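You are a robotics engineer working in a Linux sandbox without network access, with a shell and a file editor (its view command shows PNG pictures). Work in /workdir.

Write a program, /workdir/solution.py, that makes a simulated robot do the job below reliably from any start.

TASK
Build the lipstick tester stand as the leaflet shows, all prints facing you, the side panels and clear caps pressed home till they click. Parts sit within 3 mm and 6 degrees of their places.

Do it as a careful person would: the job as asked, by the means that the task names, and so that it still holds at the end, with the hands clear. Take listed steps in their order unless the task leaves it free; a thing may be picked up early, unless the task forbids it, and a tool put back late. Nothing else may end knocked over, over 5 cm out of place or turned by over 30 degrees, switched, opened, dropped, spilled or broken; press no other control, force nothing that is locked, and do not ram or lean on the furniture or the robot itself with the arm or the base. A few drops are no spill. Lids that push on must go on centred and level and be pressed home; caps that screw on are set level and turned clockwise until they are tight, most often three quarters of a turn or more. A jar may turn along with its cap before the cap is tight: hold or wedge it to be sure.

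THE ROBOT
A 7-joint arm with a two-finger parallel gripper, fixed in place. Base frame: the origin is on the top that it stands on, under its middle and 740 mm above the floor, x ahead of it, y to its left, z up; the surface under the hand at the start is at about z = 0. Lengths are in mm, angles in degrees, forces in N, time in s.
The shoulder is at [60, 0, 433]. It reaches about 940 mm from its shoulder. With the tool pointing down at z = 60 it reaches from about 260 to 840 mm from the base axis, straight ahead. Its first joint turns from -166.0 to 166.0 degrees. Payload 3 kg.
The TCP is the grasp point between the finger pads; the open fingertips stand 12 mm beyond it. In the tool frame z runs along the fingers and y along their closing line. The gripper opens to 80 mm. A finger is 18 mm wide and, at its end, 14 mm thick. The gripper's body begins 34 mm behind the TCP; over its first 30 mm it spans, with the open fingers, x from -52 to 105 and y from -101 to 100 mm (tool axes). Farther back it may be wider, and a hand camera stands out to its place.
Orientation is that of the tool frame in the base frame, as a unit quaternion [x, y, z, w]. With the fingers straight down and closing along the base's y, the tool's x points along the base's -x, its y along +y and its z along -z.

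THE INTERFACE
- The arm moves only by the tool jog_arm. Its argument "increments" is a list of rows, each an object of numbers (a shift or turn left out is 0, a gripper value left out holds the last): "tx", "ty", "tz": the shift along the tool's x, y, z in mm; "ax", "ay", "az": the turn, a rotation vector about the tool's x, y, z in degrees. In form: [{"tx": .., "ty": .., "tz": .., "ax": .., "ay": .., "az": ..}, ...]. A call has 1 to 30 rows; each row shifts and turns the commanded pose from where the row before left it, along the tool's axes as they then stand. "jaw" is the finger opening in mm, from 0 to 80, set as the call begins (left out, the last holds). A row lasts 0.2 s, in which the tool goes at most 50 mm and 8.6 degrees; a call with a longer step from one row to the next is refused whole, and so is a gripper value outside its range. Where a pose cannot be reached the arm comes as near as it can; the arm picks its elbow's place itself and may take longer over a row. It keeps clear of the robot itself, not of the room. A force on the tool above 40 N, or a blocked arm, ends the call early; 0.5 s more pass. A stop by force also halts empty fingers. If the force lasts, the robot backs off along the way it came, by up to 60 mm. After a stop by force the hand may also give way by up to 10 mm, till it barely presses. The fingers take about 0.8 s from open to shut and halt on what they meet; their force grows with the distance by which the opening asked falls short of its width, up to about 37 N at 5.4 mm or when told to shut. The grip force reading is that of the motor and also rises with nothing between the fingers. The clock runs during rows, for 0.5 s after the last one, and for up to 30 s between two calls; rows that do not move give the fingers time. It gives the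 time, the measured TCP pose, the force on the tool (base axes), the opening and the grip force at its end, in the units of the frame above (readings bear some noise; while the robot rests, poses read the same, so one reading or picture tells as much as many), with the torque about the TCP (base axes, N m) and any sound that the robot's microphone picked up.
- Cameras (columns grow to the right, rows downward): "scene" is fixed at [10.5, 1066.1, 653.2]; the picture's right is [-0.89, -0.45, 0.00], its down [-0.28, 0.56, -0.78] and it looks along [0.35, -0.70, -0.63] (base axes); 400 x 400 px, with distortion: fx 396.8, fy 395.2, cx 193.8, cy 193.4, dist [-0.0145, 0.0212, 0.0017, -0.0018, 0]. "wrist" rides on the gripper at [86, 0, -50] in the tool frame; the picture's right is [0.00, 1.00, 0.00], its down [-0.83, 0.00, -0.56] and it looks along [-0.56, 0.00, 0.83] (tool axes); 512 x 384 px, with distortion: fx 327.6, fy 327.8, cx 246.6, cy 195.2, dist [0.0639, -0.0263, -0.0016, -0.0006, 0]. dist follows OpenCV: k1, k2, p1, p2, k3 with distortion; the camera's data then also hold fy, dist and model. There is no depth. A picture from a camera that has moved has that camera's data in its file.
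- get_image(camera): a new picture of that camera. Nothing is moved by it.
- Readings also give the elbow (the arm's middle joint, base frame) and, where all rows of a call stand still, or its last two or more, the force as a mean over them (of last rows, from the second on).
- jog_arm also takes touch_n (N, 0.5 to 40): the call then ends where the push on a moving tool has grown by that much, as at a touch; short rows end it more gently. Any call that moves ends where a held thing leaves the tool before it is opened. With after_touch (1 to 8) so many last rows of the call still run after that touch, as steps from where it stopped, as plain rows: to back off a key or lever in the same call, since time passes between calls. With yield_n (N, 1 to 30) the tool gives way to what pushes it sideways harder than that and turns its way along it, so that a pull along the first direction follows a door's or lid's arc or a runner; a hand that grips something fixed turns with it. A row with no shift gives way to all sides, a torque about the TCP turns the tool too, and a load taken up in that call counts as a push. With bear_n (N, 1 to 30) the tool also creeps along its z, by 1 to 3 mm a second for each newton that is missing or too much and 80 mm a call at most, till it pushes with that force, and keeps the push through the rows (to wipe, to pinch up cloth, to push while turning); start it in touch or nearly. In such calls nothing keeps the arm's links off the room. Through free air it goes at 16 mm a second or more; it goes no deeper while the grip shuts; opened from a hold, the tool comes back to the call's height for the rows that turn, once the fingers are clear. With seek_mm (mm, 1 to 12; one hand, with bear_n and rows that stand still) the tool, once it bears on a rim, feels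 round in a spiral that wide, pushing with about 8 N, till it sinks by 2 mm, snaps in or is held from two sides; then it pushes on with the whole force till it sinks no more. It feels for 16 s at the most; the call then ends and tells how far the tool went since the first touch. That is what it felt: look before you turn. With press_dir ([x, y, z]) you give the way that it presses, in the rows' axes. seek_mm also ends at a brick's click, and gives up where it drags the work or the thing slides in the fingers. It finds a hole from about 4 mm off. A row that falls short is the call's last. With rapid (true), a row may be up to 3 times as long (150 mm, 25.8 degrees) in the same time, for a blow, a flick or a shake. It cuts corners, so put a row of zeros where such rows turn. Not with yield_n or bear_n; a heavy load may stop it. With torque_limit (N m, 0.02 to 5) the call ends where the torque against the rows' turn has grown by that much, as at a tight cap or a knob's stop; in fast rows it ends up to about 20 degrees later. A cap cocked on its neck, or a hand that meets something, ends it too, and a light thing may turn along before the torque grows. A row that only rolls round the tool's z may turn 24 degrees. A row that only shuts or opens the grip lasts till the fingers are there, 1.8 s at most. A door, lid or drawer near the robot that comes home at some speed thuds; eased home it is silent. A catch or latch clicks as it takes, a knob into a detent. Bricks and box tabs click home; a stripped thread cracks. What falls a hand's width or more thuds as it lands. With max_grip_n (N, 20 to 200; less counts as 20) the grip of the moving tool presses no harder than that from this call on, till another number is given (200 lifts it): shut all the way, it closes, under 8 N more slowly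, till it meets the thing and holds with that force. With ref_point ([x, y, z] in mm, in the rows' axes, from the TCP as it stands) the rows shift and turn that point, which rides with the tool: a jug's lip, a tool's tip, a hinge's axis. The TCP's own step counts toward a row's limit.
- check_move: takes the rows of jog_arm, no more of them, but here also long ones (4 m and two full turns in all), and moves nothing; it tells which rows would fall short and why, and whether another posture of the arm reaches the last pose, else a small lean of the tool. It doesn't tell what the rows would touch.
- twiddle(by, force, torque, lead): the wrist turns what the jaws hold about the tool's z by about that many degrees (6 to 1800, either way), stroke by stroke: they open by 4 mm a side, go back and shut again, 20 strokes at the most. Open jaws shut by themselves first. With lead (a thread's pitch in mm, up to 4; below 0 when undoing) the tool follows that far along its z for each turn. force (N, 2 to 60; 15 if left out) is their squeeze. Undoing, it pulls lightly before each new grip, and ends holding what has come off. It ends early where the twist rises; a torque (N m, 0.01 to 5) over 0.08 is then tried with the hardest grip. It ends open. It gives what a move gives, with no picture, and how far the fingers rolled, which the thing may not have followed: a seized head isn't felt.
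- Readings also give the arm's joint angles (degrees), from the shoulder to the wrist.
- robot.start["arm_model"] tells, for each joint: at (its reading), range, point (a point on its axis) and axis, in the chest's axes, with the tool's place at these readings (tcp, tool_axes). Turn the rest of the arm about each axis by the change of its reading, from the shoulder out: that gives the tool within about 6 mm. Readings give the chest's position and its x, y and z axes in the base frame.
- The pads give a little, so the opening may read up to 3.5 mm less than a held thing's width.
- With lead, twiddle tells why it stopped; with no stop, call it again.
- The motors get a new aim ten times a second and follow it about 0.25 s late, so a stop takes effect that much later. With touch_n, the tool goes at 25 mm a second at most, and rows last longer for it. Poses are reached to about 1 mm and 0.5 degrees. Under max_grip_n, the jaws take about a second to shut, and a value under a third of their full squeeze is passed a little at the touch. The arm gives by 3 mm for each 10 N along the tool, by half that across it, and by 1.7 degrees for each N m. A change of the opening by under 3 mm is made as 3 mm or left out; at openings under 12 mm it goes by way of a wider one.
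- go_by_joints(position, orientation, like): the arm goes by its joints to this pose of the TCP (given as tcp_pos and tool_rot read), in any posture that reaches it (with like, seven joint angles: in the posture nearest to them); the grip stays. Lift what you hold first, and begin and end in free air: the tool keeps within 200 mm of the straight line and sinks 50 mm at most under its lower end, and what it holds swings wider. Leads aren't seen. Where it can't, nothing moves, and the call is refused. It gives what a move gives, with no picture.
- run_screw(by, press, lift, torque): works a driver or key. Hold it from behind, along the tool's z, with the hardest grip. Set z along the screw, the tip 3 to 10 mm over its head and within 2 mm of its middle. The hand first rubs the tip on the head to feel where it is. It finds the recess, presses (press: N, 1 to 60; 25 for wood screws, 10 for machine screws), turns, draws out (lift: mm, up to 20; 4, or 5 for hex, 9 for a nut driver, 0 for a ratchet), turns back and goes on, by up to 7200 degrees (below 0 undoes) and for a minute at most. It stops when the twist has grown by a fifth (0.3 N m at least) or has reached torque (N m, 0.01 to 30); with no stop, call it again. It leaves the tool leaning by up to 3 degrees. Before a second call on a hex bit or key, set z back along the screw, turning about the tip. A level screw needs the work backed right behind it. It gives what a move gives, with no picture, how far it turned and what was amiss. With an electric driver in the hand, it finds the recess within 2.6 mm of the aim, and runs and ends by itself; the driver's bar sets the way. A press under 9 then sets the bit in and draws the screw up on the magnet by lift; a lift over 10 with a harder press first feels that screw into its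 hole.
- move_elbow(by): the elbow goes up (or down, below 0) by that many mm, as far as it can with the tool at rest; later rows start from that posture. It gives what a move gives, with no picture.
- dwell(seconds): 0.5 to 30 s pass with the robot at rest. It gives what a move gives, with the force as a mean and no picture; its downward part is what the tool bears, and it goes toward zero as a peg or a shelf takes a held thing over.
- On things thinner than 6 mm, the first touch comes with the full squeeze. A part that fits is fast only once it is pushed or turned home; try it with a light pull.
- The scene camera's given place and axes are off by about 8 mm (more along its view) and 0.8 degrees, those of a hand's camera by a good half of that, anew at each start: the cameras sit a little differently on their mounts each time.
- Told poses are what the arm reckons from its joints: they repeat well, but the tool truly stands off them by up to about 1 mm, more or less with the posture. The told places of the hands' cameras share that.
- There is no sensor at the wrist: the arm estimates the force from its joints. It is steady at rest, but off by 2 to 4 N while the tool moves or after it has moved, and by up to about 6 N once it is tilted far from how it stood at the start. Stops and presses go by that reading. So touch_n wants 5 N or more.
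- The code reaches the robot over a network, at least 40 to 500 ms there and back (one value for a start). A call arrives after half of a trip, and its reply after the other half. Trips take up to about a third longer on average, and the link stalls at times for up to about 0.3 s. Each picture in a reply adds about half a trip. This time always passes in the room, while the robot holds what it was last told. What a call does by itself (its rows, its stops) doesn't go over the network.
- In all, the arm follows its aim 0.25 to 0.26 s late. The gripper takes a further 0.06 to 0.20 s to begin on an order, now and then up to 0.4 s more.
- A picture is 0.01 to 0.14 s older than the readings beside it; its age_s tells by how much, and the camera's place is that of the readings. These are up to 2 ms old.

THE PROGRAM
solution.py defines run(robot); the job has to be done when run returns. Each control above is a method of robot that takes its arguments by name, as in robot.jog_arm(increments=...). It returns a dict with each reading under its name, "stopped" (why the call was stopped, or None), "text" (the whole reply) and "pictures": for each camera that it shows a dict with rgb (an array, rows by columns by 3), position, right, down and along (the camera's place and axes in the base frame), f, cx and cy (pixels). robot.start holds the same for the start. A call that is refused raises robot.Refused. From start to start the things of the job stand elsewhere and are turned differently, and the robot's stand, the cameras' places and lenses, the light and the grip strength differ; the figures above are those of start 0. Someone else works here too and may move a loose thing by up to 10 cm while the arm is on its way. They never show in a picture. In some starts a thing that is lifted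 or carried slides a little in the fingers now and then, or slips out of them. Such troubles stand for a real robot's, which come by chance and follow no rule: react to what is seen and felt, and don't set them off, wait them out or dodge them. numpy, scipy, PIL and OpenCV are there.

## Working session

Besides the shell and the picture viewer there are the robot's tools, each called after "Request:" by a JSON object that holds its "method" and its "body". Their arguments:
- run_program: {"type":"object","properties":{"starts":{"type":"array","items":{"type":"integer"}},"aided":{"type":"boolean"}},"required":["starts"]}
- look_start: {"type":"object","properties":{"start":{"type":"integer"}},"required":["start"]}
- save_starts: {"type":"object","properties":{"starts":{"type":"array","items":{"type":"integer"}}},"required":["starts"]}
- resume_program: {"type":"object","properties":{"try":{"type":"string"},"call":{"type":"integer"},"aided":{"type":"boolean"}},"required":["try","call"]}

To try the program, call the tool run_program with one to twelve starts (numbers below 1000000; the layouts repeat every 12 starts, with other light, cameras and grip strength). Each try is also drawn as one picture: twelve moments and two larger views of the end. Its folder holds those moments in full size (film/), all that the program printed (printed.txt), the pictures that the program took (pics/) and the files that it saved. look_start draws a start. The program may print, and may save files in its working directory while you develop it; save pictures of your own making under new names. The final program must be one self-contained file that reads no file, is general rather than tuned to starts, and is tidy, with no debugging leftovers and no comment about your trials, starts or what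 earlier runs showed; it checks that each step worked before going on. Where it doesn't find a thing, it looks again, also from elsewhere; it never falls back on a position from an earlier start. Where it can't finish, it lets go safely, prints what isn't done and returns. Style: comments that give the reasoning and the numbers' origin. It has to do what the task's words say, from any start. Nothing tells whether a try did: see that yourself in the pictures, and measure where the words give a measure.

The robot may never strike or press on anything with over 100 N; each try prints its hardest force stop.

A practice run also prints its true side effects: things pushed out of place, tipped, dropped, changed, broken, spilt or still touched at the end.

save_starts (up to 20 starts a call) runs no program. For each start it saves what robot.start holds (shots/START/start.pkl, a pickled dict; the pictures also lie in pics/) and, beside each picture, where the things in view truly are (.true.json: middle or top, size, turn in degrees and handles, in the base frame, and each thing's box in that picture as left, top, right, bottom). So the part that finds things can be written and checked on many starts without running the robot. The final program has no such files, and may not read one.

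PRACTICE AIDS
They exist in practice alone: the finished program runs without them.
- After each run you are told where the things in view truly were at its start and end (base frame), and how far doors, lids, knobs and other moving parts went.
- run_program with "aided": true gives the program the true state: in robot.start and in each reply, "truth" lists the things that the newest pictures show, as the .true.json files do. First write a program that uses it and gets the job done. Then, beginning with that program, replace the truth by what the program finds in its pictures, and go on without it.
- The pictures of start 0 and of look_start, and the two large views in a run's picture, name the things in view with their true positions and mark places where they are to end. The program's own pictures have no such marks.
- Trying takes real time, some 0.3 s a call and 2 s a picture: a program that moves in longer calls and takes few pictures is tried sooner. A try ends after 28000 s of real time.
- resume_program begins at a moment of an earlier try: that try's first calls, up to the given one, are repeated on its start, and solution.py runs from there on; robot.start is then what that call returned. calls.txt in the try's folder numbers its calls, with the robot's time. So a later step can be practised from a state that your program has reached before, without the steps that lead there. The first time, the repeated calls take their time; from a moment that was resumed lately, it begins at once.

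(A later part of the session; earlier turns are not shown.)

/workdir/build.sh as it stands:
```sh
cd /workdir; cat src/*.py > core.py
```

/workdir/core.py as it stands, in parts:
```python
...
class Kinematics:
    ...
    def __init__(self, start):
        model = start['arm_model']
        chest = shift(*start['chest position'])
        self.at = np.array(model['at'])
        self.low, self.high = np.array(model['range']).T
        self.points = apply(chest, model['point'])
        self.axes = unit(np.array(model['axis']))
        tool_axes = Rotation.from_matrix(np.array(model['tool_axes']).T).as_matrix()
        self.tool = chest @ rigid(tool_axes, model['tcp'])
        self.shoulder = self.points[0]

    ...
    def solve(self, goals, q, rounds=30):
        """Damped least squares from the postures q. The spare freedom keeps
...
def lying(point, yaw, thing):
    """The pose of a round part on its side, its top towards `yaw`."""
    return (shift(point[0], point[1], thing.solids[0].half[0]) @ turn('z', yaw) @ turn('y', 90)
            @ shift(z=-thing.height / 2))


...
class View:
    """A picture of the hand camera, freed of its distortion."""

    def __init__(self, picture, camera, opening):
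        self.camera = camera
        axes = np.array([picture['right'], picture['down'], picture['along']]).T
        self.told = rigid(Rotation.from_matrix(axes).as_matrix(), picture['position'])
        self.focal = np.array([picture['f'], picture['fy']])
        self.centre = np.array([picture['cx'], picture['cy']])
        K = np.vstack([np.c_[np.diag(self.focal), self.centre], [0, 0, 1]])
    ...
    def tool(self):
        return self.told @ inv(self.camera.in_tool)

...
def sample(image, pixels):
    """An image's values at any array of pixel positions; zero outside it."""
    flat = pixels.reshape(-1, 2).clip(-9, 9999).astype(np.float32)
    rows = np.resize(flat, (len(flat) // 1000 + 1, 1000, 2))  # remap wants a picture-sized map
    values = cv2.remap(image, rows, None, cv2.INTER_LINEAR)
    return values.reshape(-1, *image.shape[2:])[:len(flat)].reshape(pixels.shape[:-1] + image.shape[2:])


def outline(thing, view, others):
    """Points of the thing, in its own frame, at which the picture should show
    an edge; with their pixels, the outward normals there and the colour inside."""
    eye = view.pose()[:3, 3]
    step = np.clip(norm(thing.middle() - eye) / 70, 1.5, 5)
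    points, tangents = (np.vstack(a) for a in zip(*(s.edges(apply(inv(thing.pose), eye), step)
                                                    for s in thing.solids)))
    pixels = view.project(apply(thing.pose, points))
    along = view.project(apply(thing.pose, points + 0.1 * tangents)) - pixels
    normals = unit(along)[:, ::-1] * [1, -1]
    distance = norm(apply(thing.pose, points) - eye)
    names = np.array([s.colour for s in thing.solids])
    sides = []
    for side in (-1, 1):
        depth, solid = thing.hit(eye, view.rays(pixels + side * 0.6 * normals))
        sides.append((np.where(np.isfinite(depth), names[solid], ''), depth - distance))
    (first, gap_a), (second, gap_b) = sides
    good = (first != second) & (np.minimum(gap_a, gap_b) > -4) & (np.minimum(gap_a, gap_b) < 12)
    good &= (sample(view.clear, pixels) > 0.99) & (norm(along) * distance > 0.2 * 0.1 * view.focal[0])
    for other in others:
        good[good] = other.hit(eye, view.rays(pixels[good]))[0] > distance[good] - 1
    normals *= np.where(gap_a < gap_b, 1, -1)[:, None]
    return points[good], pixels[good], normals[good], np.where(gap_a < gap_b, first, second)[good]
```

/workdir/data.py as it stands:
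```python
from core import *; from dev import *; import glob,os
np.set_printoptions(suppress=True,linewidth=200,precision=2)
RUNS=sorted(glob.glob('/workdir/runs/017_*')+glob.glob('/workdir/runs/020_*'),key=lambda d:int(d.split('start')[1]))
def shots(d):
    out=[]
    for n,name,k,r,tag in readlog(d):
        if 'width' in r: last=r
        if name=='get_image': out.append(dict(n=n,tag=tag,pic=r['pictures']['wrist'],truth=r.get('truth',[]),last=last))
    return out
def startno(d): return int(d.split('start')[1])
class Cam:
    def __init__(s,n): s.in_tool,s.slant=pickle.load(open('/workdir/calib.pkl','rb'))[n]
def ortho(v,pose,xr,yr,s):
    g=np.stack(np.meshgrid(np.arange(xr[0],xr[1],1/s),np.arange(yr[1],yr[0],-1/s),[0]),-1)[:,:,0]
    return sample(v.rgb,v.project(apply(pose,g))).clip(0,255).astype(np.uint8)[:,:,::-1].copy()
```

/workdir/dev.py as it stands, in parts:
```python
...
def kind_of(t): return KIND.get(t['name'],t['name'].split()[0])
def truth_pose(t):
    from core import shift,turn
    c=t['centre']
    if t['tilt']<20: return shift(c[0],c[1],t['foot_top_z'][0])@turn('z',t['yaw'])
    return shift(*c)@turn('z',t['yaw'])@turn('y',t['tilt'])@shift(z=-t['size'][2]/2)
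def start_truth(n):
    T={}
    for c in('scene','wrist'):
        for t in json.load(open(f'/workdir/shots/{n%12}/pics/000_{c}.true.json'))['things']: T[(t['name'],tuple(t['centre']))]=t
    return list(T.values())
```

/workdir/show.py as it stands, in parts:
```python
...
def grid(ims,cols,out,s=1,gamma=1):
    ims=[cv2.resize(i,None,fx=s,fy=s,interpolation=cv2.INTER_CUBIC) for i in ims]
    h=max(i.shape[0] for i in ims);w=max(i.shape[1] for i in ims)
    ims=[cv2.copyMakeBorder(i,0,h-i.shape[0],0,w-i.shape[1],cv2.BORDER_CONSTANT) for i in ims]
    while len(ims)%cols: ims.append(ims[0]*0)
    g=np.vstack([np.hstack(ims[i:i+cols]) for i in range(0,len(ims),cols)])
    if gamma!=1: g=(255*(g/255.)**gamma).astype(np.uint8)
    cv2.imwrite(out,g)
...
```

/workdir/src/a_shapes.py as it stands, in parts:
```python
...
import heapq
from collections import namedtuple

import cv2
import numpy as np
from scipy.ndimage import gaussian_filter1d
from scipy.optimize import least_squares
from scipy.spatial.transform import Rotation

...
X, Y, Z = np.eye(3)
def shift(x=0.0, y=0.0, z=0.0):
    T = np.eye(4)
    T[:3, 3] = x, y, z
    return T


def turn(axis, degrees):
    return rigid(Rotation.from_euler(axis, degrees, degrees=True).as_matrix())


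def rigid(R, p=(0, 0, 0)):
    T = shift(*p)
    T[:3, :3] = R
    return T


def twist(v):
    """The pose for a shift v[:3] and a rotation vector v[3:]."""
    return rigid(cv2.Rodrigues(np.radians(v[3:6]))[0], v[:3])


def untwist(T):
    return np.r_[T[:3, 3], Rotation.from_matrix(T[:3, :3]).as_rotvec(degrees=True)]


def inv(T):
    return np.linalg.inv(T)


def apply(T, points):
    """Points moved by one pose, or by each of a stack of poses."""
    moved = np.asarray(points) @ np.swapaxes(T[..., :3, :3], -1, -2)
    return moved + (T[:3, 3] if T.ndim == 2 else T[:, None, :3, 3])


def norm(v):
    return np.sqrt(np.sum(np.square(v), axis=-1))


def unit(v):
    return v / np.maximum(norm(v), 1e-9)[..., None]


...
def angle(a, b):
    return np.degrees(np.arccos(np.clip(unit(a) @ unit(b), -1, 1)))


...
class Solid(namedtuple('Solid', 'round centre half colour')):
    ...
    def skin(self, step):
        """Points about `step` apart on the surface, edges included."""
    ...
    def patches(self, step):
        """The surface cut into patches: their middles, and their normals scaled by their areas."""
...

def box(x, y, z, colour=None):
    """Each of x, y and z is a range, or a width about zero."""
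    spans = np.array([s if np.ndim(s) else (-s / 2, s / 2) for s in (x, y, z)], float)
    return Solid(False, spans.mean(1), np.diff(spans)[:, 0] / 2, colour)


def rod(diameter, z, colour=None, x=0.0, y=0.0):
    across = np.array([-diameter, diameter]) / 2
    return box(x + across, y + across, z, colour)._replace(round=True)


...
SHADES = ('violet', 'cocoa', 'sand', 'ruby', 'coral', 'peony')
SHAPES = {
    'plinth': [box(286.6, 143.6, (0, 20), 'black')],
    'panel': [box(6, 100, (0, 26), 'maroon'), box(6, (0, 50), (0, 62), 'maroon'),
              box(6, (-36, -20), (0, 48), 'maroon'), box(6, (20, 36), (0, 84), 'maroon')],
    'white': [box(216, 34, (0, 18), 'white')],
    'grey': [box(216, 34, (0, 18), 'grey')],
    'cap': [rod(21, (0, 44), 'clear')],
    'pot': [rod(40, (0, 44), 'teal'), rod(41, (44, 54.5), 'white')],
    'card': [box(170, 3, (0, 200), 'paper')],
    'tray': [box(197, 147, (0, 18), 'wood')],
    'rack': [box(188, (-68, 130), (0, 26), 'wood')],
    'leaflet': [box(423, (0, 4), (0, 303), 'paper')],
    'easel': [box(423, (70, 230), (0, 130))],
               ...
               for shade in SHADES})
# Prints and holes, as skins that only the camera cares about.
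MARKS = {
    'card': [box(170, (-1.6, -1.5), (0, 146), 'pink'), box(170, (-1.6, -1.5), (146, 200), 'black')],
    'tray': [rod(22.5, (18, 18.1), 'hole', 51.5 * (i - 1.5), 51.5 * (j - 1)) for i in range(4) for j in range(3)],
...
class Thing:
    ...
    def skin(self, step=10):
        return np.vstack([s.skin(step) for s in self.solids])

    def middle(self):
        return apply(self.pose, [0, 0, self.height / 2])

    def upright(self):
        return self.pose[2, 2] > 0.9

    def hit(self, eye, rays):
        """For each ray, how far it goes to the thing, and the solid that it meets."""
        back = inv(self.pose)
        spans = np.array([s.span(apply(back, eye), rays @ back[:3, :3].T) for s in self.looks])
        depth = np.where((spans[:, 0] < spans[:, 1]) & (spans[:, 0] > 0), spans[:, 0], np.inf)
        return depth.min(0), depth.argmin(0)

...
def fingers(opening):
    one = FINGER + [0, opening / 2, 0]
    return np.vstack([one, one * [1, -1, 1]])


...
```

```bash
cd /workdir && python - <<'E'
s=open('src/a_shapes.py').read()
s=s.replace("[box(216, 34, (0, 18), 'white')]","[box(216, 34, (0, 18))]").replace("[box(216, 34, (0, 18), 'grey')]","[box(216, 34, (0, 18))]")
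s=s.replace("[box(170, 3, (0, 200), 'paper')]","[box(170, 3, (0, 200), 'white')]").replace("[box(423, (0, 4), (0, 303), 'paper')]","[box(423, (0, 4), (0, 303), 'white')]")
s=s.replace("[box(197, 147, (0, 18), 'wood')]","[box(197, 147, (0, 18))]").replace("[box(188, (-68, 130), (0, 26), 'wood')]","[box(188, (-68, 130), (0, 26))]")
s=s.replace("# Prints and holes, as skins that only the camera cares about.\nMARKS = {\n","""# Prints and holes, as skins that only the camera cares about. A bar's sides
# mirror the table, so that its top alone shows its colour.
MARKS = {
    'white': [box(216, 34, (18, 18.1), 'white')],
    'grey': [box(216, 34, (18, 18.1), 'grey')],
""")
s=s.replace("def box(x, y, z, colour=None)","def box(x, y, z, colour='')").replace("def rod(diameter, z, colour=None,","def rod(diameter, z, colour='',")
open('src/a_shapes.py','w').write(s)
E
cat > src/d_eyes.py <<'E'


# ------------------------------------------------------------------ pictures

# Colours relative to the table's wood, which cancels the camera's cast: mean
# and spread of lightness, warmth and pinkness (see View.tones), measured on
# the parts. A second row is the same stuff in shade or at a glancing angle.
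COLOURS = {
    'wood': [(.15, -.02, -.01, .15, .05, .025), (-.25, .07, -.01, .3, .06, .025)],
    'hole': [(-.85, .17, .02, .3, .09, .035)],
    'black': [(-1.1, -.23, .02, .3, .05, .025), (-1.2, 0, .02, .4, .12, .04)],
    'white': [(.38, -.29, -.01, .17, .05, .025), (.08, -.23, 0, .2, .04, .02)],
    'grey': [(-.15, -.31, .02, .32, .04, .02)],
    'clear': [(-.03, -.25, -.055, .17, .05, .018), (-.1, -.15, -.04, .2, .05, .018)],
    'pink': [(-.1, -.15, .1, .27, .06, .03)],
    'gold': [(-.55, .72, -.13, .25, .14, .06), (-.5, .5, -.05, .2, .12, .05)],
    'maroon': [(-.8, .06, .72, .3, .08, .16), (-.77, .17, .36, .3, .06, .15)],
    'teal': [(-.3, -.21, -.23, .28, .08, .05)],
    'violet': [(-.75, -.17, .34, .27, .08, .11), (-.66, -.48, .68, .27, .11, .12)],
    'cocoa': [(-.95, .27, .1, .24, .09, .06)],
    'sand': [(-.06, .05, .045, .2, .05, .02), (-.49, .17, .055, .22, .06, .022)],
    'ruby': [(-.75, .34, .6, .25, .08, .2), (-.6, .26, 1.02, .25, .08, .14)],
    'coral': [(-.52, .54, .27, .28, .13, .05)],
    'peony': [(-.42, -.03, .48, .25, .07, .1), (-.1, -.18, .59, .25, .06, .07)],
}


def frame_of(picture):
    axes = np.array([picture['right'], picture['down'], picture['along']]).T
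    return rigid(Rotation.from_matrix(axes).as_matrix(), picture['position'])


class Camera:
    """What is known of the hand camera."""

    def __init__(self, picture, tool):
        self.in_tool = inv(tool) @ frame_of(picture)
        self.slant = np.eye(4)  # how it truly sits, from where it is told to
        self.wood = None  # the table's colour as it sees it


class View:
    """A picture of the hand camera, freed of its distortion."""

    def __init__(self, picture, camera, opening):
        self.camera, self.told = camera, frame_of(picture)
        self.focal = np.array([picture['f'], picture['fy']])
        self.centre = np.array([picture['cx'], picture['cy']])
        K = np.vstack([np.c_[np.diag(self.focal), self.centre], [0, 0, 1]])
        size = picture['rgb'].shape[1::-1]
        x, y = cv2.initUndistortRectifyMap(K, np.array(picture['dist']), None, K, size, cv2.CV_32F)
        self.rgb = cv2.remap(picture['rgb'].astype(np.float32), x, y, cv2.INTER_CUBIC).clip(0, 255)
        hidden = ((x < 1) | (y < 1) | (x > size[0] - 2) | (y > size[1] - 2)).astype(np.uint8)
        for finger in np.split(fingers(opening), 2):
            for part in (finger[finger[:, 2] > -15], finger[finger[:, 2] < -7]):
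                self.paint(hidden, apply(self.told @ inv(camera.in_tool), part))
        self.clear = 1 - cv2.dilate(hidden, np.ones((7, 7))).astype(np.float32)

    def pose(self):
        return self.told @ self.camera.slant

    def eye(self):
        return self.pose()[:3, 3]

    def project(self, points):
        local = apply(inv(self.pose()), points)
        return local[..., :2] / np.maximum(local[..., 2:], 1e-3) * self.focal + self.centre

    def rays(self, pixels):
        flat = (pixels - self.centre) / self.focal
        return unit(np.concatenate([flat, np.ones_like(flat[..., :1])], -1)) @ self.pose()[:3, :3].T

    def paint(self, mask, points):
        """Mark the pixels that a convex body covers."""
        points = points[apply(inv(self.pose()), points)[:, 2] > 20]
        if len(points):
            cv2.fillConvexPoly(mask, cv2.convexHull(self.project(points).round().astype(np.int32)), 1)

    def uncovered(self, things):
        """1 where neither the fingers nor any of the things fill the picture."""
        mask = np.zeros(self.clear.shape, np.uint8)
        for thing in things:
            for solid in thing.solids:
                self.paint(mask, apply(thing.pose, solid.skin(50)))
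        return self.clear * (1 - cv2.dilate(mask, np.ones((5, 5))))

    def tones(self):
        """Lightness, warmth and pinkness, as logarithms. Warmth runs from white to the wood's hue."""
        rgb = cv2.GaussianBlur(self.rgb, None, 0.7) / self.camera.wood + 0.06
        r, g, b = np.log(rgb).transpose(2, 0, 1)
        return np.log(rgb.mean(2)), 0.5 * (r - g) + 0.87 * (g - b), 0.87 * (r - g) - 0.5 * (g - b)

    @cached_property
    def likeness(self):
        """For each colour, how well each pixel suits it beside the one that suits best."""
        tones = self.tones()
        density = {name: sum(np.exp(-0.5 * sum(((t - m) / s) ** 2 for t, m, s in zip(tones, row, row[3:])))
                             / (row[3] * row[4] * row[5]) for row in rows) for name, rows in COLOURS.items()}
        best = np.max([*density.values(), 2 * density['wood']], axis=0) + 1
        return {name: d / best for name, d in density.items()}


def sample(image, pixels):
    """An image's values at any array of pixel positions; zero outside it."""
    flat = pixels.reshape(-1, 2).clip(-9, 9999).astype(np.float32)
    rows = np.resize(flat, (len(flat) // 1000 + 1, 1000, 2))  # remap wants a picture-sized map
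    values = cv2.remap(image, rows, None, cv2.INTER_LINEAR)
    return values.reshape(-1, *image.shape[2:])[:len(flat)].reshape(pixels.shape[:-1] + image.shape[2:])


def wood_colour(views):
    """The median of the pixels that have a hue which wood can have under any cast."""
    rgb = np.vstack([v.rgb[::4, ::4].reshape(-1, 3) for v in views]) + 1
    r, g, b = np.log(rgb).T
    return np.median(rgb[(abs(r - g - 0.19) < 0.12) & (abs(g - b - 0.35) < 0.17) & (rgb[:, 1] > 70)], axis=0)


# ------------------------------------------------------------------- fitting

def outline(thing, view, others):
    """Points of the thing, in its own frame, at which the picture should show
    an edge; with their pixels, the outward normals there and the colour inside."""
    eye = view.eye()
    step = np.clip(norm(thing.middle() - eye) / 70, 1.5, 5)
    solids = [s for s in thing.looks if s.colour]
    points, tangents = (np.vstack(a) for a in zip(*(s.edges(apply(inv(thing.pose), eye), step) for s in solids)))
    colours = np.concatenate([[s.colour] * len(s.edges(apply(inv(thing.pose), eye), step)[0]) for s in solids])
    pixels = view.project(apply(thing.pose, points))
    along = view.project(apply(thing.pose, points + 0.1 * tangents)) - pixels
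    normals = unit(along)[:, ::-1] * [1, -1]
    distance = norm(apply(thing.pose, points) - eye)
    names, own = np.array([s.colour for s in thing.looks]), []
    good = (sample(view.clear, pixels) > 0.99) & (norm(along) * distance > 0.2 * 0.1 * view.focal[0])
    for side in (-1, 1):
        depth, solid = thing.hit(eye, view.rays(pixels + side * 0.6 * normals))
        own.append(np.isfinite(depth) & (names[solid] == colours))
        good &= depth > distance - 6
    good &= own[0] != own[1]
    for other in others:
        if good.any() and other is not thing:
            good[good] = other.hit(eye, view.rays(pixels[good]))[0] > distance[good] - 1
    normals *= np.where(own[0], 1, -1)[:, None]
    return points[good], pixels[good], normals[good], colours[good]


def find_edges(view, pixels, normals, colours, reach):
    """Along each normal, the offset to the likeliest edge, and the trust in it
    (0 to 1). An edge is a peak of the colour's slope, best with the right
    colour inside and another outside, and within about `reach` pixels."""
    steps = np.arange(-2 * reach - 3, 2 * reach + 3.1, 0.5)
    spots = pixels[:, None] + steps[:, None] * normals[:, None]
    rgb = sample(view.rgb, spots) / view.camera.wood
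    slope = gaussian_filter1d(rgb, 1.4, axis=1, order=1)
    slope = norm(slope - 0.7 * slope.mean(2, keepdims=True))  # shadows change lightness more than hue
    own = np.zeros(slope.shape)
    for colour in set(colours):
        own[colours == colour] = sample(view.likeness[colour], spots[colours == colour])
    own = gaussian_filter1d(own, 1.5, axis=1)
    before, here, after = slope[:, 3:-5], slope[:, 4:-4], slope[:, 5:-3]
    trust = (here >= before) * (here > after) * here / (here + 0.01) * sample(view.clear, spots[:, 4:-4])
    trust *= 0.15 + 0.85 * np.maximum(own[:, :-8] - own[:, 8:], 0)
    offsets = steps[4:-4] + 0.25 * (before - after) / np.minimum(before - 2 * here + after, -1e-9)
    best = np.arange(len(pixels)), np.argmax(trust * np.exp(-0.5 * (steps[4:-4] / reach) ** 2), axis=1)
    return offsets[best] * (trust[best] > 0), trust[best]


def fit(thing, views, others, leeway, axes=np.eye(3), reaches=(5, 3, 2, 1.5, 1.5), slant_leeway=np.zeros(6)):
    """Move the thing till its outline lies on the pictures' edges. `leeway` is
    how far it may be off along and about the `axes`, and `slant_leeway` the same
    for the camera on its mount. Gives the share of the outline that was found."""
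    camera, start, slant = views[0].camera, thing.pose, views[0].camera.slant
    frame = rigid(axes, thing.middle())
    leeway = np.r_[leeway, slant_leeway]
    free = np.eye(12)[leeway > 0] * leeway

    def put(x):
        thing.pose = frame @ twist((x @ free)[:6]) @ inv(frame) @ start
        camera.slant = slant @ twist((x @ free)[6:])

    def misses(x):
        put(x)
        return np.concatenate([np.sum((view.project(apply(thing.pose, points)) - edges) * normals, 1)
                               for view, points, edges, normals, _ in found])

    x = np.zeros(len(free))
    for reach in reaches:
        found = []
        for view in views:
            points, pixels, normals, colours = outline(thing, view, others)
            if len(points):
                offsets, trust = find_edges(view, pixels, normals, colours, reach)
                found.append((view, points, pixels + offsets[:, None] * normals, normals, trust))
        if not found:
            return 0.0
        trust, miss = np.concatenate([f[4] for f in found]), misses(x)
        J = np.array([misses(x + 0.01 * e) - miss for e in np.eye(len(x))]).T * 100
        step = np.zeros(len(x))
        for _ in range(6):  # Cauchy weights let stray edges count for little
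            weights = trust / (1 + (2.5 * (miss + J @ step) / reach) ** 2)
            step = -np.linalg.solve(J.T @ (J * weights[:, None]) + np.eye(len(x)), J.T @ (weights * miss) + x)
        x += step
        miss = misses(x)
    return np.sum(trust * np.exp(-0.5 * miss ** 2)) / (len(trust) + 10)


# ----------------------------------------------------------------- searching

class Matcher:
    """Rates poses of a kind of thing by how much of its colours they explain."""

    def __init__(self, kind, views, known):
        self.thing = Thing(kind, shift())
        solids = [s for s in self.thing.looks if s.colour]
        step = max(8, np.sqrt(sum(np.prod(np.sort(s.half)[1:]) for s in solids) / 8))
        parts = []
        for solid in solids:
            points, areas = solid.patches(step)
            bare = np.min([s.distance(points + 0.05 * unit(areas)) for s in self.thing.looks], axis=0) > 0
            bare &= norm(areas) > 5
            parts.append((points[bare], areas[bare], [solid.colour] * bare.sum()))
        self.points, self.areas, self.colours = (np.concatenate(a) for a in zip(*parts))
        self.views = views
        self.masks = [view.uncovered(known) for view in views]
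        self.evidence = [{c: (view.likeness[c] - 0.35) * mask for c in set(self.colours)}
                         for view, mask in zip(views, self.masks)]

    def score(self, poses):
        """The area, in mm2 as the cameras see it, that has the right colour, less that which hasn't."""
        total = np.zeros(len(poses))
        for view, evidence in zip(self.views, self.evidence):
            shown = np.maximum(unit(apply(inv(poses), view.eye()[None])[:, 0] - self.points.mean(0)) @ self.areas.T, 0)
            pixels = view.project(apply(poses, self.points))
            for colour, image in evidence.items():
                mine = self.colours == colour
                total += np.sum(shown[:, mine] * sample(image, pixels[:, mine]), 1)
        return total

    def guesses(self, rests, count, random):
        """Rest poses, turned at random and slid along the table till a patch lies on a pixel of its colour."""
        guesses = []
        for view, evidence in zip(self.views, self.evidence):
            for colour, image in evidence.items():
                pixels = np.argwhere(image > 0.2)[:, ::-1]
                if len(pixels):
                    n = count // (len(self.views) * len(evidence))
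                    rays = view.rays(random.choice(pixels, n) + 0.0)
                    poses = twists(random.uniform(-180, 180, (n, 1)) * np.eye(6)[5]) @ random.choice(rests, n)
                    patch = apply(poses, random.choice(self.points[self.colours == colour], (n, 1)))[:, 0]
                    seen = view.eye() + rays * ((patch[:, 2] - view.eye()[2]) / rays[:, 2])[:, None]
                    poses[:, :3, 3] += seen - patch
                    guesses.append(poses[rays[:, 2] < -0.3])
        return np.concatenate(guesses + [np.zeros((0, 4, 4))])

    def climb(self, poses, leeway, random, rounds=10, tries=30):
        """Improve each pose by random steps, ever smaller, about the thing's middle."""
        for k in range(rounds):
            steps = random.normal(size=(len(poses), tries, 6)) * leeway * 0.75 ** k
            steps[:, 0] = 0
            middles = apply(poses, Z[None] * self.thing.height / 2)
            moves = twists(steps.reshape(-1, 6)).reshape(len(poses), tries, 4, 4)
            moves[..., :3, 3] += middles - (moves[..., :3, :3] @ middles[..., None])[..., 0]
            trials = moves @ poses[:, None]
            scores = self.score(trials.reshape(-1, 4, 4)).reshape(len(poses), tries)
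            poses = trials[np.arange(len(poses)), scores.argmax(1)]
        return poses, scores.max(1)
E
python - <<'E'
s=open('/workdir/src/a_shapes.py').read()
s=s.replace("from collections import namedtuple\n","from collections import namedtuple\nfrom functools import cached_property\n").replace("from scipy.optimize import least_squares\n","")
s=s.replace('''def untwist(T):''','''def twists(v):
    """The same for a stack of them."""
    T = np.tile(np.eye(4), (len(v), 1, 1))
    T[:, :3, :3], T[:, :3, 3] = Rotation.from_rotvec(v[:, 3:], degrees=True).as_matrix(), v[:, :3]
    return T


def untwist(T):''')
open('/workdir/src/a_shapes.py','w').write(s)
E
cd /workdir; sh build.sh
cat >> data.py <<'E'
def load(d,tags=None):
    n=startno(d); S=shots(d); cam=Cam(n)
    for s in S:
        if tags is None or s['tag'].split()[0] in tags or s['tag'] in('cal','survey'): s['v']=View(s['pic'],cam,s['last']['width'])
    cam.wood=wood_colour([s['v'] for s in S if s['tag']=='survey']); return cam,[s for s in S if 'v' in s]
def things_of(s): return [Thing(kind_of(t),truth_pose(t)) for t in s['truth'] if kind_of(t) in SHAPES]
def draw(v,things,others=(),col=(0,255,0)):
    im=np.ascontiguousarray(v.rgb[:,:,::-1].astype(np.uint8))
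    for t in things:
        if any(s.colour for s in t.looks):
            for u in outline(t,v,list(others))[1]: im[int(round(u[1])),int(round(u[0]))]=col
    return im
E
cat > t6.py <<'E'
from data import *; from show import grid
PAL=dict(wood=(120,170,200),hole=(40,70,100),black=(0,0,0),white=(255,255,255),grey=(130,130,130),clear=(255,255,0),pink=(220,200,255),gold=(0,255,255),maroon=(60,0,130),teal=(0,200,0),violet=(200,0,130),cocoa=(0,60,160),sand=(255,120,0),ruby=(0,0,255),coral=(0,140,255),peony=(255,0,255))
def lab(v):
    K=list(PAL); L=np.array([v.likeness[k]*(2 if k=='wood' else 1) for k in K]); im=np.array([PAL[k] for k in K],np.uint8)[L.argmax(0)]; im[L.max(0)<.3]=(0,90,0); return im
if __name__=='__main__':
  ims=[]
  for d,i in((RUNS[1],3),(RUNS[4],3),(RUNS[9],4),(RUNS[7],2)):
    cam,S=load(d,()); V=[s['v'] for s in S if s['tag']=='survey']; print(cam.wood)
    t=time.time(); ims+=[draw(V[i],[]),lab(V[i]),lab(V[0])]; print(time.time()-t)
  grid(ims,3,'v/a.png')
E
python t6.py
```

```text
[235.79 187.05 136.89]
0.0735321044921875
[196.93 162.17 116.75]
0.05287575721740723
[167.36 136.46  90.92]
0.05791449546813965
[186.48 159.74 121.11]
0.05603456497192383
```

View /workdir/v/a.png

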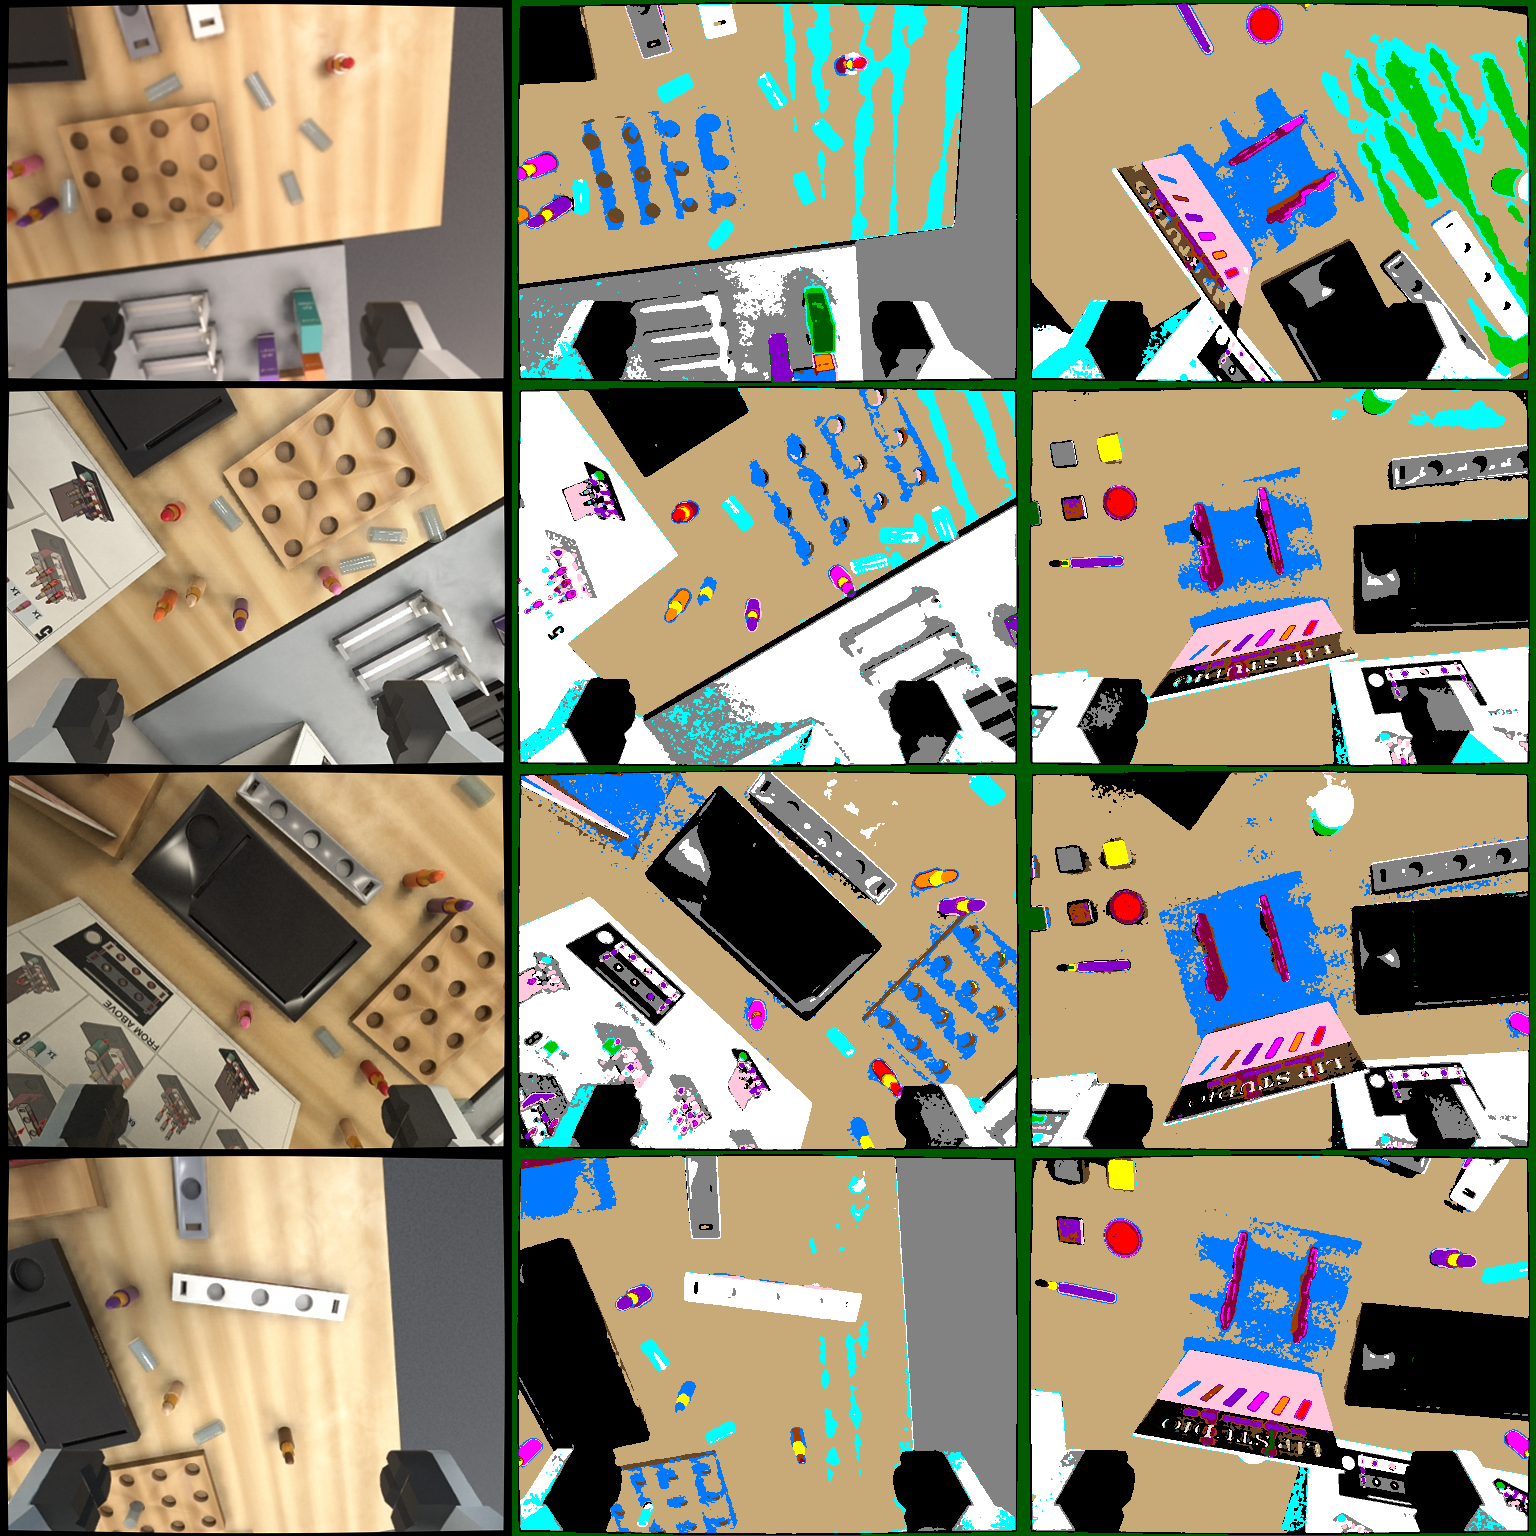

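```bash
cd /workdir && python - <<'E'
s=open('src/d_eyes.py').read()
s=s.replace("""    'wood': [(.15, -.02, -.01, .15, .05, .025), (-.25, .07, -.01, .3, .06, .025)],
    'hole': [(-.85, .17, .02, .3, .09, .035)],
""","""    'wood': [(.2, -.04, -.01, .16, .06, .028), (-.25, .07, -.005, .35, .06, .028)],
""")
s=s.replace("""        rgb = cv2.GaussianBlur(self.rgb, None, 0.7) / self.camera.wood + 0.06
        r, g, b = np.log(rgb).transpose(2, 0, 1)
""","""        smooth = cv2.GaussianBlur(self.rgb, None, 0.7)
        rgb = smooth / self.camera.wood + 0.06
        r, g, b = np.log(rgb).transpose(2, 0, 1)
        r = np.where(smooth[..., 0] > 245, np.maximum(r, g + 0.55 * (g - b)), r)  # red is first to saturate
""")
s=s.replace("""        return {name: d / best for name, d in density.items()}
""","""        likeness = {name: d / best for name, d in density.items()}
        likeness['hole'] = np.clip((cv2.blur(tones[0], (41, 41)) - tones[0]) / 0.3, 0, 1)
        return likeness
""")
s+='''
    def distinct(self, poses, scores, count):
        """The best poses, one for each place."""
        middles, chosen = apply(poses, Z[None] * self.thing.height / 2)[:, 0], []
        free = scores > 0
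        while free.any() and len(chosen) < count:
            chosen.append(np.argmax(np.where(free, scores, -1)))
            free &= norm(middles - middles[chosen[-1]]) > 18
        return poses[chosen], scores[chosen]
'''
open('src/d_eyes.py','w').write(s)
s=open('src/a_shapes.py').read()
s=s.replace("(146, 200), 'black')","(146, 200))")
open('src/a_shapes.py','w').write(s)
E
sh build.sh
cat > t7.py <<'E'
from data import *; from show import grid; import sys
rng=np.random.default_rng(0)
def search(kind,V,known,rests,zone,K,n=3000):
    m=Matcher(kind,V,known); g=m.guesses(np.array(rests),n,rng); g=g[zone(apply(g,Z[None]*m.thing.height/2)[:,0])]
    if not len(g): return []
    size=max(s.half.max() for s in m.thing.solids)
    p,sc=m.distinct(g,m.score(g),3*K+5)
    if not len(p): return []
    p,sc=m.climb(p,np.array([size/4+4,size/4+4,0,0,0,25]),rng); p,sc=m.distinct(p,sc,K); out=[]
    for a,b in zip(p,sc):
        t=Thing(kind,a); q=fit(t,V,known,np.array([5,5,0,0,0,0 if t.round and t.upright() else 8])); out.append((t,b,q))
    return out
for d in [RUNS[int(i)] for i in sys.argv[1:]]:
    cam,S=load(d,()); V=[s['v'] for s in S if s['tag']=='survey']; T={}
    for s in S:
        for t in s['truth']: T[t['name'],tuple(t['centre'])]=t
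    for t in start_truth(startno(d)): T[t['name'],tuple(t['centre'])]=t
    TT=[Thing(kind_of(t),truth_pose(t)) for t in T.values()]; P=[t for t in TT if t.kind=='plinth'][0].pose
    known=[Thing('mount',shift())]; print('start',startno(d))
    def zone(p): q=apply(inv(P),p); return (q[:,0]>-520)&(q[:,0]<420)&(q[:,1]>-480)&(q[:,1]<300)
    for kind,rests,K in [('plinth',[shift()],2),('leaflet',[turn('x',-25)],2),('card',[shift(z=4)],2),('panel',[shift(z=16)],3),('tray',[shift()],2),('white',[shift()],2),('grey',[shift()],2),('pot',[shift()],2)]+[(k,[shift()],2) for k in SHADES]+[('cap',[lying([0,0],0,Thing('cap',shift()))],9)]:
        t0=time.time(); R=search(kind,V,known,rests,zone,K); txt=''
        for t,sc,q in R:
            c=[x for x in TT if x.kind==kind]
            e=min([norm(x.middle()-t.middle()) for x in c]+[999])
            txt+=f' [{sc:.0f} q{q:.2f} '+(f'e{e:.1f}]' if e<15 else f'{apply(inv(P),t.pose[:3,3])[:2].round()}]')
        print(f'  {kind:7s} {time.time()-t0:.1f}s',txt)
        R.sort(key=lambda r:-r[1]*r[2]); known+=[r[0] for r in R[:{'panel':2,'cap':6}.get(kind,1)]]
        if kind=='card' and R: known.append(Thing('rack',R[0][0].pose@shift(0,-107,-4)))
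    grid([draw(v,known,known) for v in V],3,f'v/s{startno(d)}.png')
E
python t7.py 1 4
```

```text
start 14
  plinth  0.5s  [66901 q0.30 e14.4] [66485 q0.51 e1.8]
  leaflet 0.3s  [43918 q0.49 [-43. 115.]] [42687 q0.13 [-44. 152.]]
  card    0.2s  [9093 q0.20 [-402. -279.]] [8774 q0.17 [-408. -227.]]
  panel   0.5s  [1473 q0.21 e4.0] [1299 q0.29 e1.3] [1198 q0.18 [314.  -5.]]
  tray    0.4s  [5758 q0.63 [-259. -138.]] [4012 q0.53 [-282. -167.]]
  white   0.2s  [16774 q0.73 e1.4]
  grey    0.2s  [12442 q0.67 e1.6] [9537 q0.50 [  13. -127.]]
  pot     0.3s  [2756 q0.45 e1.3] [439 q0.12 [-387. -372.]]
  violet  0.2s  [708 q0.35 e2.1] [47 q0.11 [264. 110.]]
  cocoa   0.2s  [414 q0.32 e3.4] [63 q0.04 [242. -37.]]
  sand    0.3s  [637 q0.26 e2.4] [545 q0.05 [194. -41.]]
  ruby    0.1s  [215 q0.27 e2.7]
  coral   0.1s  [315 q0.34 e3.8]
  peony   0.1s  [631 q0.33 e2.5]
  cap     0.6s  [1683 q0.27 e3.2] [1244 q0.27 [-186. -296.]] [1141 q0.36 e3.0] [1118 q0.27 [-271.  -27.]] [1103 q0.26 e2.2] [925 q0.22 [-344. -220.]] [460 q0.20 [150. 206.]] [423 q0.24 [126. 268.]] [242 q0.01 [-488.   66.]]
start 17
  plinth  0.4s  [68833 q0.65 e0.7] [66696 q0.46 [16.  0.]]
  leaflet 0.3s  [65351 q0.60 [-31. 110.]] [64396 q0.60 [-31. 110.]]
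  card    0.2s  [20007 q0.32 [-413. -134.]] [19883 q0.24 [-410. -187.]]
  panel   0.5s  [1394 q0.49 e0.5] [965 q0.24 [327. -40.]] [725 q0.25 [321.  -6.]]
  tray    0.4s  [8064 q0.62 [-256. -128.]] [5753 q0.52 [-284. -104.]]
  white   0.2s  [7176 q0.76 e1.1] [4256 q0.39 [-436.   65.]]
  grey    0.2s  [12376 q0.75 e1.2] [10059 q0.57 [ -42. -142.]]
  pot     0.3s  [1484 q0.57 e1.1] [1067 q0.07 [-401. -241.]]
  violet  0.1s  [794 q0.48 e1.3]
  cocoa   0.2s  [209 q0.36 e0.8]
  sand    0.3s  [825 q0.42 e1.0] [314 q0.07 [208. -66.]]
  ruby    0.1s  [161 q0.37 e0.9]
  coral   0.1s  [762 q0.43 e1.2]
  peony   0.2s  [718 q0.44 e0.9] [57 q0.08 [-320.  -66.]]
  cap     0.6s  [1725 q0.29 e1.6] [1099 q0.34 [-246. -391.]] [1030 q0.39 e1.4] [874 q0.35 [-189. -319.]] [768 q0.30 [-381. -139.]] [629 q0.03 [ -61. -444.]] [629 q0.06 [ -32. -449.]] [617 q0.07 [ -15. -429.]] [568 q0.14 [-353. -162.]]
```

```bash
cd /workdir && cat > t8.py <<'E'
# accuracy of close fits on logged pictures
from data import *; from show import grid; import sys
rng=np.random.default_rng(0); R={}
for d in RUNS:
    cam,S=load(d,('look','pre','lift','hover','after')); done=[]
    for s in S:
        if ' ' not in s['tag']: continue
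        tag,k=s['tag'].split(); v=s['v']; th=things_of(s); tool=v.told@inv(cam.in_tool)
        c=[t for t in th if t.kind==k]
        if not c: continue
        t=min(c,key=lambda t:norm(t.middle()-apply(tool,[0,0,{'pre':65,'after':65,'look':90}.get(tag,10)])))
        g='lip' if k in SHADES else k; card=[x for x in th if x.kind=='card' and x.pose[2,3]<5]
        oth=th+[Thing('rack',x.pose@shift(0,-107,-4)) for x in card]
        T0=t.pose.copy(); m0=t.middle()
        if k=='cap' and tag!='pre' and not t.upright(): continue
        if tag in('look','pre','after'):
            t.pose=shift(*rng.normal(0,1.5,2))@T0
            q=fit(t,[v],oth,np.array([4,4,0,0,0,0 if t.round and t.upright() else 5]))
            e=np.r_[tool[:3,:3].T@(t.middle()-m0),untwist(t.pose@inv(T0))[5]]
        else:
            q=fit(t,[v],[],np.array([3,1,3,0,3,0]),tool[:3,:3])
            e=np.r_[tool[:3,:3].T@(t.middle()-m0),(tool[:3,:3].T@untwist(t.pose@inv(T0))[3:])[1]]
        R.setdefault((tag,g),[]).append(np.r_[e,q,startno(d),s['n']])
        if tag=='hover':
            p=[x for x in th if x.kind=='plinth']
            if p:
                p=p[0]; T0=p.pose.copy(); q=fit(p,[v],oth,np.array([1.5,1.5,0,0,0,.5]),reaches=(4,2,1.5)); R.setdefault(('stand',g),[]).append(np.r_[(p.pose-T0)[:3,3],untwist(p.pose@inv(T0))[5],q,startno(d),s['n']])
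pickle.dump(R,open('t8.pkl','wb'))
for k in sorted(R):
    x=np.array(R[k]); print(f'{k[0]:6s}{k[1]:6s}',len(x),'med',np.median(x[:,:4],0),'mad',1.48*np.median(abs(x[:,:4]-np.median(x[:,:4],0)),0),'max',abs(x[:,:4]).max(0).round(1),'q',np.percentile(x[:,4],[0,10,50]),x[abs(x[:,:3]).max(1).argmax(),5:],x[x[:,4].argmin(),5:])
E
time python t8.py
```

```text
after cap    6 med [ 0.02  0.09 -0.02 -0.  ] mad [0.56 0.73 0.54 0.  ] max [4.4 5.1 5.4 0. ] q [0.11 0.12 0.22] [ 16. 335.] [ 14. 333.]
after card   11 med [-2.17 -0.84 -0.01  0.08] mad [3.1  2.37 0.03 0.17] max [4.7 4.5 0.4 1.4] q [0.08 0.27 0.51] [ 14. 373.] [ 18. 349.]
after grey   10 med [-0.13 -0.24  0.    0.04] mad [1.43 0.45 0.01 0.11] max [3.1 1.1 0.5 0.4] q [0.52 0.54 0.62] [ 14. 130.] [ 22. 150.]
after lip    65 med [-0.69 -0.07  0.    0.  ] mad [0.79 0.63 0.01 0.  ] max [5.7 2.4 1.8 0. ] q [0.   0.22 0.35] [ 16. 242.] [ 17. 301.]
after panel  22 med [ 0.39 -0.09  0.1   0.01] mad [1.23 0.47 0.15 0.19] max [3.1 1.2 0.6 1.5] q [0.17 0.39 0.5 ] [21. 99.] [17. 71.]
after pot    9 med [ 0.21 -0.44  0.    0.  ] mad [0.34 0.77 0.   0.  ] max [1.2 2.1 0.2 0. ] q [0.42 0.43 0.47] [ 23. 319.] [ 17. 325.]
after white  10 med [-0.77 -0.52  0.    0.03] mad [1.36 0.38 0.01 0.18] max [3.8 0.8 0.5 0.3] q [0.62 0.74 0.79] [ 19. 115.] [ 14. 108.]
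hover cap    8 med [-1.06  0.26  0.02 -0.13] mad [1.36 0.73 0.51 0.84] max [2.4 0.8 0.6 1.2] q [0.16 0.17 0.27] [ 14. 328.] [ 16. 327.]
hover card   11 med [ 0.27 -0.22 -0.09  0.56] mad [2.61 0.75 1.58 1.29] max [3.8 2.  2.8 6.5] q [0.33 0.41 0.44] [ 17. 340.] [ 19. 348.]
hover grey   10 med [ 0.   -0.42 -0.31  0.15] mad [0.07 0.35 0.52 0.4 ] max [0.5 1.1 2.6 1.6] q [0.27 0.35 0.47] [ 14. 123.] [ 14. 123.]
hover lip    65 med [-0.76  0.06 -0.19 -0.67] mad [0.92 0.55 0.68 0.77] max [3.2 2.5 2.  2.8] q [0.02 0.1  0.4 ] [ 22. 217.] [ 19. 227.]
hover panel  22 med [-0.33 -0.17 -0.05 -0.2 ] mad [0.83 0.43 1.04 0.78] max [1.4 1.6 2.7 2.1] q [0.41 0.45 0.52] [13. 45.] [24. 59.]
hover pot    9 med [ 0.84 -0.35 -1.84 -1.58] mad [0.93 0.34 0.43 0.36] max [1.6 1.9 3.3 2.4] q [0.36 0.45 0.57] [ 14. 348.] [ 19. 308.]
hover white  10 med [-0.   -0.39 -0.2   0.01] mad [0.03 0.43 0.6  0.42] max [1.1 0.9 1.4 1.4] q [0.45 0.49 0.57] [ 14. 103.] [ 20. 110.]
lift  cap    1 med [-0.84 -0.14  0.21 -0.5 ] mad [0. 0. 0. 0.] max [0.8 0.1 0.2 0.5] q [0.21 0.21 0.21] [ 14. 282.] [ 14. 282.]
lift  card   11 med [-0.21 -0.44 -0.66  0.02] mad [0.94 0.7  1.09 0.39] max [3.3 1.9 2.7 2.9] q [0.29 0.36 0.56] [ 19. 344.] [ 24. 338.]
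lift  grey   11 med [0.01 0.07 0.29 0.02] mad [0.02 0.59 0.63 0.34] max [0.2 1.2 1.5 1.3] q [0.19 0.34 0.49] [ 23. 133.] [ 14. 119.]
lift  lip    66 med [-1.33 -0.14  0.21 -0.47] mad [1.06 0.81 0.84 0.62] max [3.6 2.5 2.4 1.8] q [0.26 0.32 0.47] [ 18. 209.] [ 18. 233.]
lift  panel  23 med [-0.78  0.2   1.71  0.41] mad [1.19 0.71 0.77 1.05] max [2.3 1.5 5.5 1.9] q [0.34 0.38 0.47] [23. 80.] [16. 44.]
lift  pot    11 med [-0.25 -0.17 -1.06 -1.05] mad [0.83 0.49 0.95 0.45] max [1.2 2.4 1.9 2.5] q [0.17 0.28 0.56] [ 23. 307.] [ 19. 303.]
lift  white  10 med [-0.   -0.21 -0.19 -0.11] mad [0.02 0.69 0.31 0.21] max [0.2 1.4 1.2 0.9] q [0.35 0.44 0.59] [13. 99.] [ 24. 121.]
look  cap    1 med [ 0.99 -1.17 -0.01  0.  ] mad [0. 0. 0. 0.] max [1.  1.2 0.  0. ] q [0.16 0.16 0.16] [ 14. 274.] [ 14. 274.]
look  card   11 med [-0.57 -1.03 -0.03  0.02] mad [1.88 0.56 0.26 0.19] max [4.8 1.7 0.4 0.4] q [0.43 0.44 0.55] [ 19. 337.] [ 16. 368.]
look  grey   11 med [-0.15 -0.27 -0.    0.05] mad [0.35 0.72 0.01 0.41] max [1.6 0.9 0.2 0.6] q [0.59 0.61 0.7 ] [ 23. 126.] [ 21. 124.]
look  lip    70 med [-0.42 -0.05 -0.    0.  ] mad [0.75 0.64 0.01 0.  ] max [1.9 2.3 0.4 0. ] q [0.27 0.32 0.38] [ 23. 139.] [ 16. 188.]
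look  panel  25 med [ 0.18  0.06  0.   -0.15] mad [1.1  0.63 0.04 0.5 ] max [6.2 1.4 0.7 3.1] q [0.08 0.2  0.33] [22. 73.] [15. 48.]
look  pot    11 med [-0.28 -0.   -0.    0.  ] mad [0.67 0.46 0.01 0.  ] max [1.1 0.6 0.2 0. ] q [0.34 0.44 0.49] [ 18. 296.] [ 24. 309.]
look  white  14 med [ 0.16 -0.34 -0.   -0.01] mad [0.49 0.52 0.11 0.3 ] max [1.8 1.7 0.2 0.5] q [0.61 0.7  0.76] [23. 99.] [ 18. 104.]
pre   cap    28 med [ 0.   -0.5  -0.   -0.01] mad [0.12 0.14 0.1  0.22] max [1.6 4.1 0.9 1.2] q [0.01 0.15 0.35] [ 16. 300.] [ 14. 258.]
pre   card   11 med [-1.68 -1.95 -0.01 -0.01] mad [2.56 0.37 0.02 0.26] max [5.3 2.9 0.1 3.2] q [0.2  0.23 0.5 ] [ 23. 328.] [ 16. 371.]
pre   grey   11 med [-0.84 -0.23  0.   -0.01] mad [0.83 0.37 0.01 0.51] max [6.5 1.6 0.5 0.5] q [0.43 0.48 0.58] [ 17. 139.] [ 19. 122.]
pre   lip    69 med [-0.61 -0.1   0.    0.  ] mad [0.77 0.53 0.01 0.  ] max [2.3 2.2 0.8 0. ] q [0.29 0.31 0.42] [ 20. 280.] [ 24. 235.]
pre   panel  23 med [ 0.55 -0.08 -0.   -0.12] mad [0.88 0.47 0.3  0.25] max [2.1 1.5 0.4 1. ] q [0.28 0.31 0.38] [17. 83.] [13. 37.]
pre   pot    11 med [-0.31  0.11 -0.    0.  ] mad [0.7  0.56 0.01 0.  ] max [1.2 2.  0.2 0. ] q [0.33 0.41 0.46] [ 23. 303.] [ 19. 320.]
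pre   white  14 med [-0.59  0.13  0.    0.04] mad [1.3  0.39 0.   0.26] max [3.3 1.5 1.2 0.4] q [0.5  0.55 0.76] [ 22. 109.] [ 24. 117.]
stand cap    8 med [0.09 0.   0.   0.  ] mad [0.36 0.47 0.   0.05] max [1.2 1.2 0.  0.2] q [0.  0.  0.1] [ 14. 286.] [ 14. 307.]
stand card   11 med [ 0.15 -0.32  0.    0.09] mad [0.98 0.79 0.   0.15] max [2.  2.  0.  0.7] q [0.1  0.1  0.18] [ 20. 336.] [ 20. 336.]
stand grey   10 med [ 0.   -0.03  0.    0.  ] mad [0.22 0.2  0.   0.11] max [0.7 0.7 0.  0.3] q [0.   0.   0.29] [ 17. 147.] [ 13. 123.]
stand lip    65 med [ 0.01 -0.27  0.    0.  ] mad [0.66 0.49 0.   0.18] max [3.1 3.1 0.  1.1] q [0.   0.   0.34] [ 18. 284.] [ 13. 227.]
stand panel  22 med [ 0.02 -0.6   0.    0.07] mad [0.86 0.69 0.   0.23] max [1.5 1.9 0.  0.6] q [0.39 0.45 0.6 ] [16. 72.] [20. 57.]
stand pot    9 med [ 0.11 -0.23  0.    0.17] mad [0.45 0.39 0.   0.24] max [1.6 0.6 0.  0.5] q [0.   0.15 0.31] [ 13. 502.] [ 19. 308.]
stand white  10 med [ 0.21 -0.1   0.    0.01] mad [0.36 0.66 0.   0.15] max [2.1 1.2 0.  0.3] q [0.54 0.61 0.71] [ 14. 103.] [ 23. 114.]
real	0m34.074s
user	0m34.039s
sys	0m2.363s
```

```bash
cd /workdir && cat > t9.py <<'E'
from data import *; from show import grid; import sys
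ims=[]
for a in sys.argv[1:]:
    st,n=map(int,a.split('/')); d=[d for d in RUNS if startno(d)==st][0]; cam,S=load(d,('look','pre','lift','hover','after')); s=[s for s in S if s['n']==n][0]
    th=things_of(s); im=draw(s['v'],th,th); cv2.putText(im,a+' '+s['tag'],(5,20),0,.6,(0,255,255),2); ims.append(im)
grid(ims,3,'v/a.png')
E
python t9.py 19/227 22/217 14/328 16/327 14/282 17/340 23/80 14/123 14/348 14/333 17/301 16/242
```

```text
(no output)
```

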